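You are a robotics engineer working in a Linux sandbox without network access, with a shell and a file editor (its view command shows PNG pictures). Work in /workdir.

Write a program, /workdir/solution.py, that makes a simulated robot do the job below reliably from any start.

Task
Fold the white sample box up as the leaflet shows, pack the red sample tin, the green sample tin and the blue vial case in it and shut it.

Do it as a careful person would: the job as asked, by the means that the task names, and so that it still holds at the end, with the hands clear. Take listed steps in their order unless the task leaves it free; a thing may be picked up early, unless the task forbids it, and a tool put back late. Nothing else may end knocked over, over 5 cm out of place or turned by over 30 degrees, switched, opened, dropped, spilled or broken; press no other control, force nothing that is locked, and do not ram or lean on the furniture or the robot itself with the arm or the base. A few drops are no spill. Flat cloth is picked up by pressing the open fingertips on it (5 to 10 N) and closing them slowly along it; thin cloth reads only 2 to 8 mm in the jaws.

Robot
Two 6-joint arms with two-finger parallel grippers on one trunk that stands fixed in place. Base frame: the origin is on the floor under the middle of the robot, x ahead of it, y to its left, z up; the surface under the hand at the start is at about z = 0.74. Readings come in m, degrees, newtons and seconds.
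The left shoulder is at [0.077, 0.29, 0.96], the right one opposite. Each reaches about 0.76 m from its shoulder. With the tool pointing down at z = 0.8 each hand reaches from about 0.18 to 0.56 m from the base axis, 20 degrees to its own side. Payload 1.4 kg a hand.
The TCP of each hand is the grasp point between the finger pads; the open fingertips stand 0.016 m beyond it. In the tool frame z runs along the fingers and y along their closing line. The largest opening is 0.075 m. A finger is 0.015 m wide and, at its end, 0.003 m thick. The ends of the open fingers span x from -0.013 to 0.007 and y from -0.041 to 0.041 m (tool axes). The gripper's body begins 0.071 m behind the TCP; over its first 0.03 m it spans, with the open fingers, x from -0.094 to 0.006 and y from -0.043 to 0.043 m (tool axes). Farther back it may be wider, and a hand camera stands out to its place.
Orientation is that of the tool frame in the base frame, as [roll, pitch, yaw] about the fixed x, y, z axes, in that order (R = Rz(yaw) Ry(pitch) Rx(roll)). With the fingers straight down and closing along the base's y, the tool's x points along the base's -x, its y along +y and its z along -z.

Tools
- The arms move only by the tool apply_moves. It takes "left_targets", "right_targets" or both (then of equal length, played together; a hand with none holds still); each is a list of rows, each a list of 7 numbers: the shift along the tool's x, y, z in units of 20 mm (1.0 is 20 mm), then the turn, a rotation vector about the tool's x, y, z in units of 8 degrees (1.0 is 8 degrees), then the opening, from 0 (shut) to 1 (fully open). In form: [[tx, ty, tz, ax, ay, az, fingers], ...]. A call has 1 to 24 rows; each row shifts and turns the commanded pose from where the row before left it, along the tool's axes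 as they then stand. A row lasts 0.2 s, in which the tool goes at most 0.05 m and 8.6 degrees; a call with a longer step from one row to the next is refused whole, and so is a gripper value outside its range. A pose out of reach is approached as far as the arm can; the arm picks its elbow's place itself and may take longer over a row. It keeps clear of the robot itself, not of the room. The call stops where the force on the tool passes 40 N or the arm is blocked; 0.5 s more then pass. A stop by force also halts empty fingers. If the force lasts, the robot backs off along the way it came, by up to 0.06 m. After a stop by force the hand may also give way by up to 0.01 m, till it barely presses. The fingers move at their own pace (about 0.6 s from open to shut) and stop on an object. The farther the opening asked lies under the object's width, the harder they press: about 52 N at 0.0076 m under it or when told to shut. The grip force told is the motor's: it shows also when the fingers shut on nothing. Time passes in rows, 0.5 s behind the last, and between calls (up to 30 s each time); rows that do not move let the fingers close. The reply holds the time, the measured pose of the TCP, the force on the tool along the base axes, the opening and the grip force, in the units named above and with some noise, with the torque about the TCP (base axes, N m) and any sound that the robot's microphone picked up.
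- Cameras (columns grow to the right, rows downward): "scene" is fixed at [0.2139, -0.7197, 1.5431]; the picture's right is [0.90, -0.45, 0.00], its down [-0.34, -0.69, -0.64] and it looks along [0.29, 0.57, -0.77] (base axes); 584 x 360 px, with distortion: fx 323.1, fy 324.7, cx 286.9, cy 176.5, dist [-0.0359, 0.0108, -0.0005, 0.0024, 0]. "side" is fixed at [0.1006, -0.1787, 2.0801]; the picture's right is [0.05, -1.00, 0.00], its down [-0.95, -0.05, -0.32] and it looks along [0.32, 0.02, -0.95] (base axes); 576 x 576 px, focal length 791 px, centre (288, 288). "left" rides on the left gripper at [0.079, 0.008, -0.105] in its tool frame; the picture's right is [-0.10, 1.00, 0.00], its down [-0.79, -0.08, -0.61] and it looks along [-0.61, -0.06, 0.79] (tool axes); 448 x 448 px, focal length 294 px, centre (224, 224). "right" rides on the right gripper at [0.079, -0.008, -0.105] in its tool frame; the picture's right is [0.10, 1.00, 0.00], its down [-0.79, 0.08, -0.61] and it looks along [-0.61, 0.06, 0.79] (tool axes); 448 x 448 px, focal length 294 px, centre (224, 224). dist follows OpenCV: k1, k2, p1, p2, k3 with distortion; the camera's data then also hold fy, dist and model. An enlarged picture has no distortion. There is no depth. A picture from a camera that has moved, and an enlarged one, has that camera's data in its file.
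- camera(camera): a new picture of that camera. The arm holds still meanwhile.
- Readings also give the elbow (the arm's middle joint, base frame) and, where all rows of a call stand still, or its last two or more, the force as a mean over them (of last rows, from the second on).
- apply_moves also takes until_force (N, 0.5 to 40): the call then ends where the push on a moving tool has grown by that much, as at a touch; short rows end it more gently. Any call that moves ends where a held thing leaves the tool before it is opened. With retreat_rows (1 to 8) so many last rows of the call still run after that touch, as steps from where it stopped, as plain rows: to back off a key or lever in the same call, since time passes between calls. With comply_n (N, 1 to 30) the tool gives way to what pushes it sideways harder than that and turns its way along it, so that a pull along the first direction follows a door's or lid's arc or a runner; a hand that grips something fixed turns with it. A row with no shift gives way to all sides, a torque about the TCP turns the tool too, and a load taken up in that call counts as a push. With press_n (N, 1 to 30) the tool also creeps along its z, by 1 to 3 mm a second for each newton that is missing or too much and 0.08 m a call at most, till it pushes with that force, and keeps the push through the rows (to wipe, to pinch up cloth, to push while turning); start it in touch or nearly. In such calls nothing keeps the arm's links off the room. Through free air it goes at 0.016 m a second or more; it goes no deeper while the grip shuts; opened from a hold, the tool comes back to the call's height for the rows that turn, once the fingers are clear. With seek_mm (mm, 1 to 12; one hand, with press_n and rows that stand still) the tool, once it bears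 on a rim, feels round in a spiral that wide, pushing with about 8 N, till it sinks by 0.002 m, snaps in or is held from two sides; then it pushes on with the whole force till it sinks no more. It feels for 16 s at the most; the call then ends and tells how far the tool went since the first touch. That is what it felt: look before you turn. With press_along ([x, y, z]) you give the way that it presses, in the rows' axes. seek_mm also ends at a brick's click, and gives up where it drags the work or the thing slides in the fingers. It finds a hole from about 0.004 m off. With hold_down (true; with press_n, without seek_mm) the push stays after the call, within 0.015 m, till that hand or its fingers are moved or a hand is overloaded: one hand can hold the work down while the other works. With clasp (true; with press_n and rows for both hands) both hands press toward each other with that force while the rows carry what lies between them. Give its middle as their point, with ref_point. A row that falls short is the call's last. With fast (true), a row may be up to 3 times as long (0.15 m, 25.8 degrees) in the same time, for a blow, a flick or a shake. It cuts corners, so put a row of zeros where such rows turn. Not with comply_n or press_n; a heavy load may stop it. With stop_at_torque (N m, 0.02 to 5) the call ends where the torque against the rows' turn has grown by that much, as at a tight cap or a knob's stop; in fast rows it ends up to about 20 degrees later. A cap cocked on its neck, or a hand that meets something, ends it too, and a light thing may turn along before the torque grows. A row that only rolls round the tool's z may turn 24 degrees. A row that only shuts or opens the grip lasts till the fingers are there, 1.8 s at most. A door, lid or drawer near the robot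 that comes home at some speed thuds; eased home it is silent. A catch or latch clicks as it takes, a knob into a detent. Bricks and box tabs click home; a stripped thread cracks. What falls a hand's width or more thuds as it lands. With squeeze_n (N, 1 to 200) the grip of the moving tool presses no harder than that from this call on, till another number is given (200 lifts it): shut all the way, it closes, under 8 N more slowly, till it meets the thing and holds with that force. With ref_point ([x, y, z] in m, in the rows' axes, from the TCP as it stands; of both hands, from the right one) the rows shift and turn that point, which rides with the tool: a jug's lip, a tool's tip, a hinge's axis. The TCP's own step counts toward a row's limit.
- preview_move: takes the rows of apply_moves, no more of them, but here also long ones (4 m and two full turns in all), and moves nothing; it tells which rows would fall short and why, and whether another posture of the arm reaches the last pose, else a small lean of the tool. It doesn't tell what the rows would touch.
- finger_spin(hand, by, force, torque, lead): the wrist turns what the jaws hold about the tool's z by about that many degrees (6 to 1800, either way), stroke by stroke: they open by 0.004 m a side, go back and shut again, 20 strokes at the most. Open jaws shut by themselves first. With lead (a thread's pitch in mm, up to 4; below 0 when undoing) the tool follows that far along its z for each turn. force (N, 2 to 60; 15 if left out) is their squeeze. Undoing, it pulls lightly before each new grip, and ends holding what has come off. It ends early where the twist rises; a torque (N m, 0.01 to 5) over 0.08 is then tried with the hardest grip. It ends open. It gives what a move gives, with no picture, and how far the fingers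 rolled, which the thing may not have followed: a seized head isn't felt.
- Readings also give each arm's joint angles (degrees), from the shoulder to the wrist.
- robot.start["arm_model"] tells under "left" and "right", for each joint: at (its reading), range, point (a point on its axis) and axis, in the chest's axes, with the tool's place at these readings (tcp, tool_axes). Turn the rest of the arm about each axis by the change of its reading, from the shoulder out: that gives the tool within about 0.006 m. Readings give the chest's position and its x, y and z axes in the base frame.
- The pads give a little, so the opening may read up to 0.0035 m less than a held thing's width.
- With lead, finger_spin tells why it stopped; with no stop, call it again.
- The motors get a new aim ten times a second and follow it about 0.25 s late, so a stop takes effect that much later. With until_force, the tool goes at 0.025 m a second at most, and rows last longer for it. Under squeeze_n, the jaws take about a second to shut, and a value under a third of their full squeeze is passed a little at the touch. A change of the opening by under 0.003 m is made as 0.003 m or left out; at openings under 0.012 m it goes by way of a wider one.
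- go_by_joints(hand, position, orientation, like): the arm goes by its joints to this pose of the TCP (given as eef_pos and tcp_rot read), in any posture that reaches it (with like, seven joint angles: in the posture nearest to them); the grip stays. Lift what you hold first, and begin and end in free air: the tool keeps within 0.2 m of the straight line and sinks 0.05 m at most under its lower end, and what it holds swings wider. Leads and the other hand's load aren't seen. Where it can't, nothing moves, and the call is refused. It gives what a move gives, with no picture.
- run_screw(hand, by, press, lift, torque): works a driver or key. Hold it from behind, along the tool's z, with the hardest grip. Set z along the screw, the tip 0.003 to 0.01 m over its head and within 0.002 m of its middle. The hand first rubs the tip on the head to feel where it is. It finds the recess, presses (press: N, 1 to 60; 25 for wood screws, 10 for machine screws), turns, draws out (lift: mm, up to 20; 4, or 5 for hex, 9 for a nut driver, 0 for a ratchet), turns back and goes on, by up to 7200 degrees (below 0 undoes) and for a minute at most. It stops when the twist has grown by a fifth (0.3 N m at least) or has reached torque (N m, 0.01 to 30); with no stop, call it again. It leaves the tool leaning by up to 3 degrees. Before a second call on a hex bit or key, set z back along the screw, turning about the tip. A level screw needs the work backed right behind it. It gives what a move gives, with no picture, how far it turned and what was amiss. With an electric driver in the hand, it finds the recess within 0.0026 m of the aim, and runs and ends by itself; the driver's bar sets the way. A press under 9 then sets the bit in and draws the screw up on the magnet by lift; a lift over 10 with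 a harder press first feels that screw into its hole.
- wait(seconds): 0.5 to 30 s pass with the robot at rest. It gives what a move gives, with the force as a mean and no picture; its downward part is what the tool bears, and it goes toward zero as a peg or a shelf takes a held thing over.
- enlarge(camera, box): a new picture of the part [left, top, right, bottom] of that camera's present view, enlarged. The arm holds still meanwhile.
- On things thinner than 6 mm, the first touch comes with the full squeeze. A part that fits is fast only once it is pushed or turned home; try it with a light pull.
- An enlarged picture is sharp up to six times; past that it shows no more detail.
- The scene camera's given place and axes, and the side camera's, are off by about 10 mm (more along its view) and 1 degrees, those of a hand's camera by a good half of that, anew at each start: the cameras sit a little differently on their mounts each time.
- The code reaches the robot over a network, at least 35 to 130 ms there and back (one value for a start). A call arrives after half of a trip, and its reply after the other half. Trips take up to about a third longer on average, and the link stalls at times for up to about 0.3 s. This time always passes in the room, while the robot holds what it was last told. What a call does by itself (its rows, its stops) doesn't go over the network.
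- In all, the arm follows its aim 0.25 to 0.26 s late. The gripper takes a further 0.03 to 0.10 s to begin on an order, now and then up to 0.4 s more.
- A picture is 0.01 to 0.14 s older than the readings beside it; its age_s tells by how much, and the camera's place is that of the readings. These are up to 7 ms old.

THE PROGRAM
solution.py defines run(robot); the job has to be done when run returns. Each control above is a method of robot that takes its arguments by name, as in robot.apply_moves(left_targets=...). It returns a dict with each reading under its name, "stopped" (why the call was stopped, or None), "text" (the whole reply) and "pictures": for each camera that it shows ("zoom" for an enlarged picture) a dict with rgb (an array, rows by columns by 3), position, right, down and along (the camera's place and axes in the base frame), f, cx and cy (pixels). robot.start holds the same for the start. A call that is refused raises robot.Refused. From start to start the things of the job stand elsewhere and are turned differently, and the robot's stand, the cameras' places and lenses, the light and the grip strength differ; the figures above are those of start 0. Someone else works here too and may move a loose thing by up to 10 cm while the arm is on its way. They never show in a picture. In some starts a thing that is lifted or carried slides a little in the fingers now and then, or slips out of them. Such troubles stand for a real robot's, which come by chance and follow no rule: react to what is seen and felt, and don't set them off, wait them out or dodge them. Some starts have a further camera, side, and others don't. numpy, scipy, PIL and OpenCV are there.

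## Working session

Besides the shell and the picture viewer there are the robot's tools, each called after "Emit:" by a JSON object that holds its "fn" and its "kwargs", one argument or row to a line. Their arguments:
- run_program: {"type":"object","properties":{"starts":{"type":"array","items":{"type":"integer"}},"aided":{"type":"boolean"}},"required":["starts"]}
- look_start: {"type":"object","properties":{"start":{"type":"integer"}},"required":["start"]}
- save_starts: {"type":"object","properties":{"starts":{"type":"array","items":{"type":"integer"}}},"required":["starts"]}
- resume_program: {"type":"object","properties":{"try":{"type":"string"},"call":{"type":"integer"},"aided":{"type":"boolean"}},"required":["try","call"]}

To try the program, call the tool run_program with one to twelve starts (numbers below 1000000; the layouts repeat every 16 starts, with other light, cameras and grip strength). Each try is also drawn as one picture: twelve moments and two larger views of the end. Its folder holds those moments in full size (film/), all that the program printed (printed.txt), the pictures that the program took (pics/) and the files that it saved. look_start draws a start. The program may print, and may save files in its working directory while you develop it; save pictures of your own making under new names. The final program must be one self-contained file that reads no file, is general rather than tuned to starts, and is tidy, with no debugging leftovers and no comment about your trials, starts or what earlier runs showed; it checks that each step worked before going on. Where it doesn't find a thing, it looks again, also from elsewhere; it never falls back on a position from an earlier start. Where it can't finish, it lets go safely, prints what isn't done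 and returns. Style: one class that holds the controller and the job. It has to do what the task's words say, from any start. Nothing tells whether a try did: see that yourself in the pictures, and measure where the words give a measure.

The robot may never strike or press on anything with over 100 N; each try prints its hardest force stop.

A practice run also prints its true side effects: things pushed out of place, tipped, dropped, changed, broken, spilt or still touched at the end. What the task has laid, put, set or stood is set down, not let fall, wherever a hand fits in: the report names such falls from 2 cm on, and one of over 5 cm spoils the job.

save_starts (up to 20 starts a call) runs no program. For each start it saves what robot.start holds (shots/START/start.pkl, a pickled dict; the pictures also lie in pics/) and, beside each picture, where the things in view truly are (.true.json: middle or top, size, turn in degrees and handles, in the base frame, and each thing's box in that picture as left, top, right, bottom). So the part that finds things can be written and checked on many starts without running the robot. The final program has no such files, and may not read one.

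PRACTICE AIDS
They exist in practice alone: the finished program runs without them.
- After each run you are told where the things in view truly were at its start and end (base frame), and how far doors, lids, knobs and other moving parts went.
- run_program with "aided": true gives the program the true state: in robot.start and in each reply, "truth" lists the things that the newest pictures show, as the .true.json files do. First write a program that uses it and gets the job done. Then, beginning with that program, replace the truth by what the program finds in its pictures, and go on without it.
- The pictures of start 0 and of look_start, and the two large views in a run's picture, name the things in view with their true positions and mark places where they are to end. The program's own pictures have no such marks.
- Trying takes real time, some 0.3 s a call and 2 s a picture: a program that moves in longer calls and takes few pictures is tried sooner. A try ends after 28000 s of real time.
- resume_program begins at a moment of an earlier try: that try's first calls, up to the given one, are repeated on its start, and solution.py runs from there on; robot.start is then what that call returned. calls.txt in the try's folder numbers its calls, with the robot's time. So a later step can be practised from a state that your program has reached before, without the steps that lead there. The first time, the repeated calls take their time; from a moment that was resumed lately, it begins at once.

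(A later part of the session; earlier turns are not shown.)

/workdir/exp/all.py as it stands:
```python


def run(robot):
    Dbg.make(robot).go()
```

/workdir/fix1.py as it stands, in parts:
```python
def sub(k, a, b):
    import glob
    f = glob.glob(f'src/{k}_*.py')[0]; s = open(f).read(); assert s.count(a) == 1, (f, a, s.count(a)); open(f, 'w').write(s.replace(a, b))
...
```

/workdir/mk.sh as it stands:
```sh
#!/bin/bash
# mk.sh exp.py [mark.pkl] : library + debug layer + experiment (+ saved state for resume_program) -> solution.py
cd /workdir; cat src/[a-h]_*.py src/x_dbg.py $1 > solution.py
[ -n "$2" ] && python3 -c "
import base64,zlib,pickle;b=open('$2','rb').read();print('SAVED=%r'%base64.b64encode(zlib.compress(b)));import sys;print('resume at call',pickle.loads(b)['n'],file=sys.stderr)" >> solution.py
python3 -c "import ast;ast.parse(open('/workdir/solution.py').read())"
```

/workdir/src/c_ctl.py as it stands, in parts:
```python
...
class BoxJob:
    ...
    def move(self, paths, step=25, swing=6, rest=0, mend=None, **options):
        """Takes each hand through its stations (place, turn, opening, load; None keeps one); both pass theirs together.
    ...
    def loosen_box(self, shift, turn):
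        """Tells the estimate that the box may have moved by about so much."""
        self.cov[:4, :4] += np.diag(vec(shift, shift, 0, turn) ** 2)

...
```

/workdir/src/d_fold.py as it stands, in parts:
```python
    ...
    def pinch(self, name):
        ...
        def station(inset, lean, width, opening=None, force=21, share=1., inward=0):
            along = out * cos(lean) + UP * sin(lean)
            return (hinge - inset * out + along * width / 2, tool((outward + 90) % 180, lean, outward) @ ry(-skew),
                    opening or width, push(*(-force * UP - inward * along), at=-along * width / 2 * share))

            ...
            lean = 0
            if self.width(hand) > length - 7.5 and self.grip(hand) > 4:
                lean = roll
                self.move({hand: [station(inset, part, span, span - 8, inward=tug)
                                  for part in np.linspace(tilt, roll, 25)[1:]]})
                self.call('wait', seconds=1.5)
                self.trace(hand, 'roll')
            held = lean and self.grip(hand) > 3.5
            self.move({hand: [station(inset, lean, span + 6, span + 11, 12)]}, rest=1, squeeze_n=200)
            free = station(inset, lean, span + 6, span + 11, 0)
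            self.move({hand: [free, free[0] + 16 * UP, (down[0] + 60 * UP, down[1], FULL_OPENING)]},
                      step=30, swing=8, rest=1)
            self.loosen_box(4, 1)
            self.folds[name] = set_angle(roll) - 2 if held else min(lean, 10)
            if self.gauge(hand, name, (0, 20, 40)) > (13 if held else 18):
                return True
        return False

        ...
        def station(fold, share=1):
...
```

Emit:
{"fn": "run_program", "kwargs": {
  "starts": [141,145],
  "aided": true
}}

```text
start 141: the program ran to its end; ended at 895 s after 424 calls; force stops 0; side effects: none; picture: runs/089_start141/film.png
truly, at the start (base frame, m): white sample box middle [0.433, -0.218, 0.741], turned 150.0 degrees; red sample tin middle [0.355, 0.218, 0.75], turned 8.0 degrees; white sample box inside top [0.432, -0.22, 0.743], turned 150.0 degrees; green sample tin middle [0.409, 0.101, 0.75], turned -138.0 degrees; blue vial case middle [0.497, 0.069, 0.75], turned -94.0 degrees; white sample box right side middle [0.337, -0.162, 0.741], turned to 0.0 degrees (shut 90.0, open 0.0); white sample box right back ear middle [0.284, -0.254, 0.741], turned to 0.0 degrees (shut 90.0, open 0.0); white sample box right front ear middle [0.391, -0.069, 0.741], turned to -0.0 degrees (shut 90.0, open 0.0); white sample box back wall middle [0.38, -0.31, 0.741], turned to -0.0 degrees (shut 90.0, open 0.0); white sample box right lid wing middle [0.24, -0.349, 0.741], turned to 0.0 degrees (shut 90.0, open 0.0); white sample box front wall middle [0.487, -0.126, 0.741], turned to -0.0 degrees (shut 90.0, open 0.0); white sample box wall top middle [0.501, -0.102, 0.741], turned to -0.0 degrees (shut 90.0, open 0.0); white sample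 box inner wall middle [0.514, -0.078, 0.741], turned to 0.0 degrees (shut 90.0, open 0.0); white sample box lid middle [0.329, -0.397, 0.741], turned to 0.0 degrees (shut 90.0, open 0.0); white sample box left side middle [0.529, -0.274, 0.741], turned to 0.0 degrees (shut 90.0, open 0.0); white sample box left back ear middle [0.476, -0.365, 0.741], turned to 0.0 degrees (shut 90.0, open 0.0)
truly, at the end (base frame, m): white sample box middle [0.389, -0.008, 0.741], turned 179.0 degrees; red sample tin middle [0.358, 0.024, 0.753], turned -84.0 degrees; white sample box inside top [0.389, -0.01, 0.743], turned 179.0 degrees; green sample tin middle [0.357, -0.032, 0.753], turned 140.0 degrees; blue vial case middle [0.421, 0.005, 0.753], turned 90.0 degrees; white sample box wall top middle [0.39, 0.07, 0.791], turned to 88.2 degrees (shut 90.0, open 0.0); white sample box lid flap middle [0.389, 0.062, 0.774], turned to 88.0 degrees (shut 90.0, open 0.0); white sample box front wall middle [0.39, 0.073, 0.766], turned to 89.4 degrees (shut 90.0, open 0.0); white sample box inner wall middle [0.389, 0.066, 0.767], turned to 91.0 degrees (shut 90.0, open 0.0); white sample box left front ear middle [0.447, 0.069, 0.766], turned to 89.6 degrees (shut 90.0, open 0.0); white sample box lid middle [0.388, -0.016, 0.792], turned to 91.4 degrees (shut 90.0, open 0.0); white sample box left lid wing middle [0.469, -0.013, 0.773], turned to 95.8 degrees (shut 90.0, open 0.0); white sample box right lid wing middle [0.308, -0.011, 0.773], turned to 94.7 degrees (shut 90.0, open 0.0); white sample box right side middle [0.302, -0.007, 0.766], turned to 90.4 degrees (shut 90.0, open 0.0); white sample box left side middle [0.475, -0.009, 0.766], turned to 90.3 degrees (shut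 90.0, open 0.0); white sample box back wall middle [0.388, -0.091, 0.766], turned to 87.4 degrees (shut 90.0, open 0.0)
truly, parts that move: white sample box right side turns from 90 (shut) to 0 (open) degrees: 0 at the start, 0 to 159.8 on the way, 90.4 at the end; white sample box right back ear turns from 90 (shut) to 0 (open) degrees: 0 at the start, -74.6 to 159.9 on the way, 90 at the end; white sample box right front ear turns from 90 (shut) to 0 (open) degrees: -0 at the start, -74.6 to 153.4 on the way, 89.6 at the end; white sample box back wall turns from 90 (shut) to 0 (open) degrees: -0 at the start, -1.2 to 90.6 on the way, 87.4 at the end; white sample box right lid wing turns from 90 (shut) to 0 (open) degrees: 0 at the start, 0 to 163.3 on the way, 94.7 at the end; white sample box front wall turns from 90 (shut) to 0 (open) degrees: -0 at the start, -0.5 to 90.7 on the way, 89.4 at the end; white sample box wall top turns from 90 (shut) to 0 (open) degrees: -0 at the start, -0.9 to 89.4 on the way, 88.2 at the end; white sample box inner wall turns from 90 (shut) to 0 (open) degrees: 0 at the start, -0.1 to 138.1 on the way, 91 at the end
DONE t=336 fbe=-43 ffe=-43 nbe=-39 nfe=-39 ns=92 | d [-0.6 1.9 -0.6 0.9] t0
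find the items again
planted red sample tin
DONE t=830 back=41 flap=69 lid=11 | d [ 1.2 -1.1 -1.9 0.3] t0
True
DONE t=886 back=87 fw=96 flap=88 lid=91 nw=95 | d [-1.2 -0.2 -2.  0.1] t0

start 145: the program ran to its end; ended at 1001 s after 489 calls; force stops 3, the hardest at 52 N; side effects: none; picture: runs/089_start145/film.png
truly, at the start (base frame, m): white sample box middle [0.413, -0.06, 0.741], turned -168.0 degrees; red sample tin middle [0.609, 0.261, 0.75], turned -163.0 degrees; white sample box inside top [0.413, -0.062, 0.743], turned -168.0 degrees; green sample tin middle [0.442, 0.226, 0.75], turned -116.0 degrees; blue vial case middle [0.313, 0.186, 0.75], turned -86.0 degrees; white sample box right side middle [0.304, -0.084, 0.741], turned to 0.0 degrees (shut 90.0, open 0.0); white sample box right front ear middle [0.281, 0.021, 0.741], turned to -0.0 degrees (shut 90.0, open 0.0); white sample box right back ear middle [0.327, -0.187, 0.741], turned to 0.0 degrees (shut 90.0, open 0.0); white sample box front wall middle [0.39, 0.044, 0.741], turned to -0.0 degrees (shut 90.0, open 0.0); white sample box wall top middle [0.384, 0.071, 0.741], turned to -0.0 degrees (shut 90.0, open 0.0); white sample box inner wall middle [0.378, 0.098, 0.741], turned to 0.0 degrees (shut 90.0, open 0.0); white sample box back wall middle [0.435, -0.164, 0.741], turned to -0.0 degrees (shut 90.0, open 0.0); white sample box right lid wing middle [0.359, -0.287, 0.741], turned to 0.0 degrees (shut 90.0, open 0.0); white sample box left side middle [0.521, -0.036, 0.741], turned to 0.0 degrees (shut 90.0, open 0.0); white sample box left front ear middle [0.498, 0.069, 0.741], turned to -0.0 degrees (shut 90.0, open 0.0); white sample box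 lid middle [0.457, -0.263, 0.741], turned to 0.0 degrees (shut 90.0, open 0.0)
truly, at the end (base frame, m): white sample box middle [0.406, -0.011, 0.741], turned 179.0 degrees; red sample tin middle [0.375, 0.021, 0.753], turned 106.0 degrees; white sample box inside top [0.406, -0.012, 0.743], turned 179.0 degrees; green sample tin middle [0.376, -0.036, 0.753], turned 166.0 degrees; blue vial case middle [0.439, 0.003, 0.753], turned -90.0 degrees; white sample box wall top middle [0.407, 0.068, 0.791], turned to 89.6 degrees (shut 90.0, open 0.0); white sample box lid flap middle [0.407, 0.06, 0.771], turned to 87.2 degrees (shut 90.0, open 0.0); white sample box front wall middle [0.407, 0.071, 0.766], turned to 89.4 degrees (shut 90.0, open 0.0); white sample box inner wall middle [0.407, 0.064, 0.766], turned to 89.6 degrees (shut 90.0, open 0.0); white sample box right front ear middle [0.35, 0.068, 0.766], turned to 89.6 degrees (shut 90.0, open 0.0); white sample box left front ear middle [0.464, 0.067, 0.766], turned to 89.6 degrees (shut 90.0, open 0.0); white sample box lid middle [0.406, -0.018, 0.791], turned to 92.4 degrees (shut 90.0, open 0.0); white sample box right lid wing middle [0.325, -0.014, 0.772], turned to 94.8 degrees (shut 90.0, open 0.0); white sample box left lid wing middle [0.486, -0.015, 0.772], turned to 95.5 degrees (shut 90.0, open 0.0); white sample box right side middle [0.32, -0.01, 0.766], turned to 90.5 degrees (shut 90.0, open 0.0); white sample box left side middle [0.492, -0.011, 0.766], turned to 90.1 degrees (shut 90.0, open 0.0)
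truly, parts that move: white sample box right side turns from 90 (shut) to 0 (open) degrees: 0 at the start, 0 to 159.5 on the way, 90.5 at the end; white sample box right front ear turns from 90 (shut) to 0 (open) degrees: -0 at the start, -73.6 to 154.4 on the way, 89.6 at the end; white sample box right back ear turns from 90 (shut) to 0 (open) degrees: 0 at the start, -73.6 to 160.2 on the way, 89.6 at the end; white sample box front wall turns from 90 (shut) to 0 (open) degrees: -0 at the start, -1 to 90.7 on the way, 89.4 at the end; white sample box wall top turns from 90 (shut) to 0 (open) degrees: -0 at the start, -0.7 to 90.1 on the way, 89.6 at the end; white sample box inner wall turns from 90 (shut) to 0 (open) degrees: 0 at the start, -0.1 to 137.4 on the way, 89.6 at the end; white sample box back wall turns from 90 (shut) to 0 (open) degrees: -0 at the start, -1.2 to 90.5 on the way, 87.4 at the end; white sample box right lid wing turns from 90 (shut) to 0 (open) degrees: 0 at the start, 0 to 163.8 on the way, 94.8 at the end
  34 raise the near side MISHAP a move was cut short (stopped in row 2 (right hand): the force on the tool passed its limit at 52 N (the readings are from after the stop); the
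  40 again: raise the near side
  79 break the crease of the near wing MISHAP a move was cut short (stopped in row 2 (right hand): the force on the tool passed its limit at 50 N (the readings are from after the stop); the
  85 again: break the crease of the near wing
  145 again: raise the far side
DONE t=306 fbe=-43 ffe=-43 fs=95 fw=28 nbe=-38 nfe=-38 | d [13.  0.3 -3.5 0.8] t0
find the items again
planted blue vial case
  211 break the crease of the inner wall MISHAP a move was cut short (stopped in row 2 (left hand): the force on the tool passed its limit at 50 N (the readings are from after the stop); the 
  217 again: break the crease of the inner wall
DONE t=927 back=41 flap=68 lid=11 | d [13.6 -2. -5.5 0.7] t0
True
DONE t=993 back=87 fw=96 flap=87 lid=92 nw=95 | d [13.1 -0.3 -5.6 0.5] t0
```

```bash
cd /workdir && grep -n "MSG" runs/089_start145/dbg.txt | head -12 | cut -c1-260; grep -n -B3 -A3 "MISHAP" runs/089_start145/dbg.txt | cut -c1-200 | head -40; ls runs/089_start145 | grep -v "fit\|look\|mark"; sed -n '33,35p' runs/089_start145/calls.txt | cut -c1-400; grep -h -o "passed its limit at [0-9]* N" runs/0[6-8]*/dbg.txt | sort | uniq -c
```

```text
46:   MSG 34 stopped in row 2 (right hand): the force on the tool passed its limit at 52 N (the readings are from after the stop); the commanded pose is now the measured one
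76:   MSG 79 stopped in row 2 (right hand): the force on the tool passed its limit at 50 N (the readings are from after the stop); the commanded pose is now the measured one
162:   MSG 211 stopped in row 2 (left hand): the force on the tool passed its limit at 50 N (the readings are from after the stop); the commanded pose is now the measured one
217:   MSG 334 heard: click, click
44-31 bite near side 42 0 -3.5 r [-112.8  -36.2   -0.1] e [-0.3 -1.1 -1.2] r [-0.2 -0.1 -0.2] F [-6.7 -2.5 23. ] w 47.4 g 14 ns=2 | d [14.3 -0.3 -0.9 -0.3] t0
45-33 roll r [-103.5  -36.2   13.6] e [ 1.2 -1.2 -4.9] r [-0.4 -1.7 -0.1] F [-20.5  -6.3  25.5] w 45.2 g 11 ns=46 | d [16.3 -0.3 -0.9 -0.3] t0
46-   MSG 34 stopped in row 2 (right hand): the force on the tool passed its limit at 52 N (the readings are from after the stop); the commanded pose is now the measured one
47:== 34 t=65 MISHAP a move was cut short (stopped in row 2 (right hand): the force on the tool passed its limit at 52 N (the readings are from after the stop); the commanded pose is now the measured 
48-== 40 t=72 raise the near side ns=20 | d [20.3 1.7 -0.9 -1.3] t0
49-42 look r ok 136 - 2 dp [-5.8 -3.4 -0.2] dr [0.1 0.2 0.7] ns=20(39, 0)
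50-46 look l ok 228 - 0 dp [ 0.   1.8 -2.5] dr [0.1 0.  0.2] 
--
74-76 bite near wing 50 0 -3.5 r [-104.3 -221.4    0.1] e [ 0.2  0.8 -1.2] r [ 0.5 -0.4  0.4] F [-5.6 -2.5 19.2] w 38.1 g 13 nbe=-38 nfe=-38 | d [16.3 3.2 -0.8 0.8] t0
75-78 roll r [ -93.9 -223.2   14.2] e [ 1.5 -1.2 -3.2] r [-0.4 -1.9  0.3] F [-19.6  -0.2  28.3] w 37.2 g 9 nbe=-38 nfe=-38 nw=52 | d [16.3 3.2 -0.8 0.8] t0
76-   MSG 79 stopped in row 2 (right hand): the force on the tool passed its limit at 50 N (the readings are from after the stop); the commanded pose is now the measured one
77:== 79 t=149 MISHAP a move was cut short (stopped in row 2 (right hand): the force on the tool passed its limit at 50 N (the readings are from after the stop); the commanded pose is now the measured
78-== 85 t=155 break the crease of the near wing nbe=-38 nfe=-38 nw=25 | d [16.3 3.2 -0.8 0.8] t0
79-87 look r ok 107 - 1 dp [-2.3 -0.6 -0. ] dr [-0.  -0.1 -0.3] nw=24(47, 0)
80-MARK 11 call 87 t=158
--
160-208 bite inner 46 0 -1.0 l [ -9.7 157.1  -3.1] e [-0.  -5.3 -5.6] r [-1.1  0.  -0.2] F [-0.6  4.1 22.4] w 42.3 g 12 ffe=-40 fs=83 fw=28 flap=26 inner=1 nfe=-38 nw=25 | d [13.5 -1.5 -3.  0.9] t0
161-210 roll l [-11.6 142.9   6.5] e [ -1.6 -11.7 -11.6] r [-3.7  0.8 -0.4] F [-20.4  14.8  25.7] w 31.8 g 0 ffe=-40 fs=83 flap=26 inner=1 nfe=-38 nw=25 | d [13.5 -1.5 -3.  0.9] t0
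162-   MSG 211 stopped in row 2 (left hand): the force on the tool passed its limit at 50 N (the readings are from after the stop); the commanded pose is now the measured one
163:== 211 t=416 MISHAP a move was cut short (stopped in row 2 (left hand): the force on the tool passed its limit at 50 N (the readings are from after the stop); the commanded pose is now the measure
164-== 217 t=422 break the crease of the inner wall ffe=-40 fs=83 fw=28 flap=26 nfe=-38 nw=25 | d [19.5 -7.5 -3. -0.1] t0
165-219 look l ok 117 - 48 dp [-8.7  9.5  0.3] dr [-0.  -0.   0.8] inner=-0(63, 0)
166-223 bite inner 44 0 -2.0 l [-11.4 157.5  -3. ] e [-1.7 -4.2 -5. ] r [-0.5 -0.1 -0.4] F [ 0.5  3.7 21.4] w 44.2 g 11 ffe=-40 fs=83 fw=27 flap=26 inner=1 nfe=-38 nw=25 | d [13.3 0.4 -3.  0.8] t0
calls.txt
dbg.txt
film
film.png
joints.txt
pics
printed.txt
solution.py
33 64.4 s wait
34 65.3 s apply_moves
35 66.7 s apply_moves
    112 passed its limit at 40 N
      2 passed its limit at 42 N
      2 passed its limit at 48 N
      4 passed its limit at 50 N
      2 passed its limit at 52 N
```

```bash
cd /workdir && grep -h " slid " runs/08[789]_start*/dbg.txt | sed -E 's/ r \[[^]]*\] F/ F/; s/ w .*\| d/ d/' | cut -c1-130 | head -50; grep -h -B2 -A3 "MISHAP" runs/087_start1{33,21,25}/dbg.txt | grep -v MSG | grep -A3 -B2 "right hand" | cut -c1-150 | sed -E 's/MISHAP.*row ([0-9]+).*/STOP row \1/' | head -40
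```

```text
60 slid r [ -8.9 164.5   1.8] e [ 7.4  5.2 -1.2] F [-1.5 -9.  13.8] d [ -6.5 131.2 -0.6  0.8] t0
38 slid r [-139.6  -31.5    1.3] e [ 0.7 -6.  -1.7] F [ 8.2  0.8 10.5] d [-126.5 -10.  -0.7  -3.2] t0
44 slid r [  1.8 -19.3   2. ] e [-18.   -1.6  -1. ] F [-12.3  -1.5  16.7] d [-18.6 -5.6 -0.7 -3. ] t0
49 slid r [ 10.  -17.1   2.1] e [-17.   -1.4  -0.9] F [-12.7  -2.1  16.7] d [-12.4 -3.9 -0.6 -3.2] t0
38 slid r [-50.4 -12.6   0.6] e [-2.6 -1.7 -2.4] F [ 7.4 -1.5 10.7] d [-20.2 -0.4  0.  0.2] t0
45 slid r [19.3 58.8  0.5] e [ 3.8 -3.7 -2.5] F [-3.3 -8.  13.8] d [22.5 50.7 -0.  1.2] t0
37 slid r [-55.4 -53.5  -1. ] e [-3.3 -3.8 -4. ] F [ 7.1  3.3 11.3] d [-51.2 -7.7 -0.6 -0.3] t0
56 slid r [-36.1  53.2  -0.3] e [ 1.4  3.1 -3.3] F [ 2.4 -7.3 13. ] d [-5. 31.8 -0.4 1.1] t0
61 slid r [-14.5   2.1  -0. ] e [-0.8  0.4 -3. ] F [ 2.3 -6.7 13.7] d [-6.2 2.9 -0.6 -0.5] t0
19 slid r [-72.7 -54.9   0.5] e [-2.6 -5.6 -2.5] F [ 7.6  3.7 11.1] d [-63.4 -6.  -0.5  0.2] t0
37 slid r [ 17.3 -15.9   0.4] e [-6.  -1.4 -2.6] F [-9.  -4.2 14.2] d [11.9 -5.4 -0.6 -0.8] t0
73 slid r [-120.3  -20.2   -0. ] e [-8.1 -0.8 -3. ] F [ 7.2 -0.6 11.1] d [-89.7 -2.  -0.5  2.4] t0
78 slid r [  6.9 -17.5   0.3] e [-13.   -1.3  -2.7] F [-11.   -2.6  15.6] d [ 2.7 0.6 -0.5 1.1] t0
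97 slid r [-0.4 52.9  1.5] e [ 3.8  0.2 -1.6] F [-1.5 -7.3 14.6] d [-8.7 48.8 -0.1 2.5] t0
42 slid r [-24.8 -43.6  -0.3] e [-4.1 -5.9 -3.3] F [ 6.7  4.1 10.5] d [-28.8 -5.6 -0.7 -1.7] t0
69 slid r [-136.7  -26.4    0.8] e [-6.6 -5.6 -2.2] F [ 7.9 -0.3 11.9] d [-114.3  -5.7  -0.6  -1.5] t0
138 slid r [-37.5 -20.7   0.9] e [-3.5 -1.9 -2.1] F [ 8.9  0.2 12.4] d [-44. -11.7 -1.8 -2.7] t0
41 slid r [ -2.7 -12.8   1.1] e [ 1.2 -3.2 -0.7] F [ 4.  -6.9 11.3] d [-12.8 -6.  -0.4 -2.6] t0
48 slid r [34.3 70.5  2.4] e [ 5.4 -3.1 -0.6] F [-3.9 -7.8 16.2] d [-11.2 41.7 -0.4 -1.6] t0
53 slid r [4.4 7.4 2. ] e [ 1.4 -4.1 -1. ] F [-2.4 -8.4 14.5] d [-15.3  4.7 -0.3 -2.5] t0
110 slid r [-47.3 -28.3   2.8] e [-1.8 -2.3 -0.2] F [ 8.7  1.  12. ] d [-42.9 -21.3 -0.1 -0.8] t0
31 slid r [-48.1 -18.1  -0.7] e [-5.2 -1.7 -3.7] F [ 8.1 -0.3 11.2] d [-21.7  1.3 -0.5  1.8] t0
37 slid r [-104.5   29.2    0.2] e [-6.7  2.6 -2.8] F [ 6.  -4.6 11.5] d [-76.3  0.3 -0.4  0.4] t0
44 slid r [ 71.7 122.5   2.1] e [ 7.4 -2.2 -0.9] F [-4.8 -7.6 14.2] d [-1.5 89.  0.2 0.9] t0
49 slid r [12.7 10.4  1. ] e [ 4.3 -0.7 -2. ] F [-4.5 -7.3 15.2] d [-5.1 13.9 0.3 -0.1] t0
65 slid r [ 16.5 -28.4   0.8] e [-10.2   2.7  -2.2] F [-12.    3.4  15.1] d [ 9.9 -1.7 -0.1 -0.8] t0
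47 slid r [-50.1 -49.5   0. ] e [-6.3 -4.4 -3. ] F [ 7.2  4.1 11.1] d [-41.5 -0.1 -0.4  0.3] t0
54 slid r [-51.1 101.3   1.3] e [ 4.7  2.2 -1.7] F [ 2.3 -9.1 13.8] d [ 7.3 76.9 -0.3 2.8] t0
59 slid r [-9.9  2.   1.2] e [ 0.3  1.4 -1.8] F [ 2.1 -7.7 13.8] d [ 1.1 12.2 -0.4 0.6] t0
234 slid r [-19.8  20.5  -0.7] e [ 4.3  0.8 -3.7] F [ 1.2 -7.9 13.8] d [ 2.7 23. -4.1 1.5] t0
--
61 look r ok 130 - 0 dp [ 0.3 -0.1 -0.2] dr [-0.1 -0.  -0.3] 
== 63 t=116 STOP row 6
== 69 t=122 draw the blank near  | d [-17.6 -1.9 -0.5  1.3] t0
71 look r ok 154 - 0 dp [16.1  1.   0. ] dr [-0.  -0.   0.1] 
73 slid r [-120.3  -20.2   -0. ] e [-8.1 -0.8 -3. ] r [-0.4  1.3  0.4] F [ 7.2 -0.6 11.1] w 75.0 g 0  | d [-89.7 -2.  -0.5  2.4] t0
--
83 look r ok 114 - 0 dp [-3.1  0.9 -0.9] dr [0.1 0.5 0. ] 
== 85 t=153 STOP row 16
== 91 t=159 slide the blank to the left  | d [ 7.3 90.9 -0.4 4.2] t0
93 look r ok 138 - 0 dp [-23.2 -90.6  -0.1] dr [ 0.1  0.1 -3.2] 
95 look r ok 135 - 1 dp [5.9 0.6 0.5] dr [-0.1 -0.5  0.3] 
--
46 look r ok 106 - 0 dp [ 0.7  0.1 -0.2] dr [-0.  -0.1  0.2] 
== 48 t=96 STOP row 14
== 54 t=102 slide the blank to the left  | d [-4.5 87.2 -0.7 1.6] t0
56 look r ok 110 - 0 dp [ -1.  -89.6  -0.2] dr [ 0.1  0.2 -2.1] 
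58 look r ok 109 - 0 dp [ 3.  -0.6  0.2] dr [-0.2 -0.2  0.3] 
--
--
42 look r ok 180 - 0 dp [-1.   0.5 -1. ] dr [-0.1  0.2  0.2] 
== 44 t=84 STOP row 9
== 50 t=91 slide the blank to the left  | d [-5.3 21.5 -0.5 0.3] t0
52 look r ok 123 - 1 dp [ 10.4 -28.2   0. ] dr [-0.  -0.1 -1.3] 
54 look r ok 182 - 2 dp [ 0.2  0.3 -0.2] dr [-0.   0.   0.2] 
```

```bash
cd /workdir && cat > fix4.py <<'EOF'
exec(open('fix1.py').read().split("sub('a'")[0])
sub('d', """            self.move({hand: [station(inset, lean, span + 6, span + 11, 12)]}, rest=1, squeeze_n=200)
""", """            # The load comes off first, or the opening jaws would drive the inner fingertip into the card.
            self.move({hand: [station(inset, lean, span, span - 8, 12), (), station(inset, lean, span + 3, span + 4, 10),
                              station(inset, lean, span + 6, span + 11, 10)]}, rest=1)
""")
sub('d', """                      step=30, swing=8, rest=1)
            self.loosen_box(4, 1)""", """                      step=30, swing=8, rest=1, squeeze_n=200)
            self.loosen_box(4, 1)""")
EOF
python3 fix4.py && awk 'length>120' src/d_fold.py; ./mk.sh exp/all.py
```

```text
            self.move({hand: [station(inset, lean, span, span - 8, 12), (), station(inset, lean, span + 3, span + 4, 10),
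```

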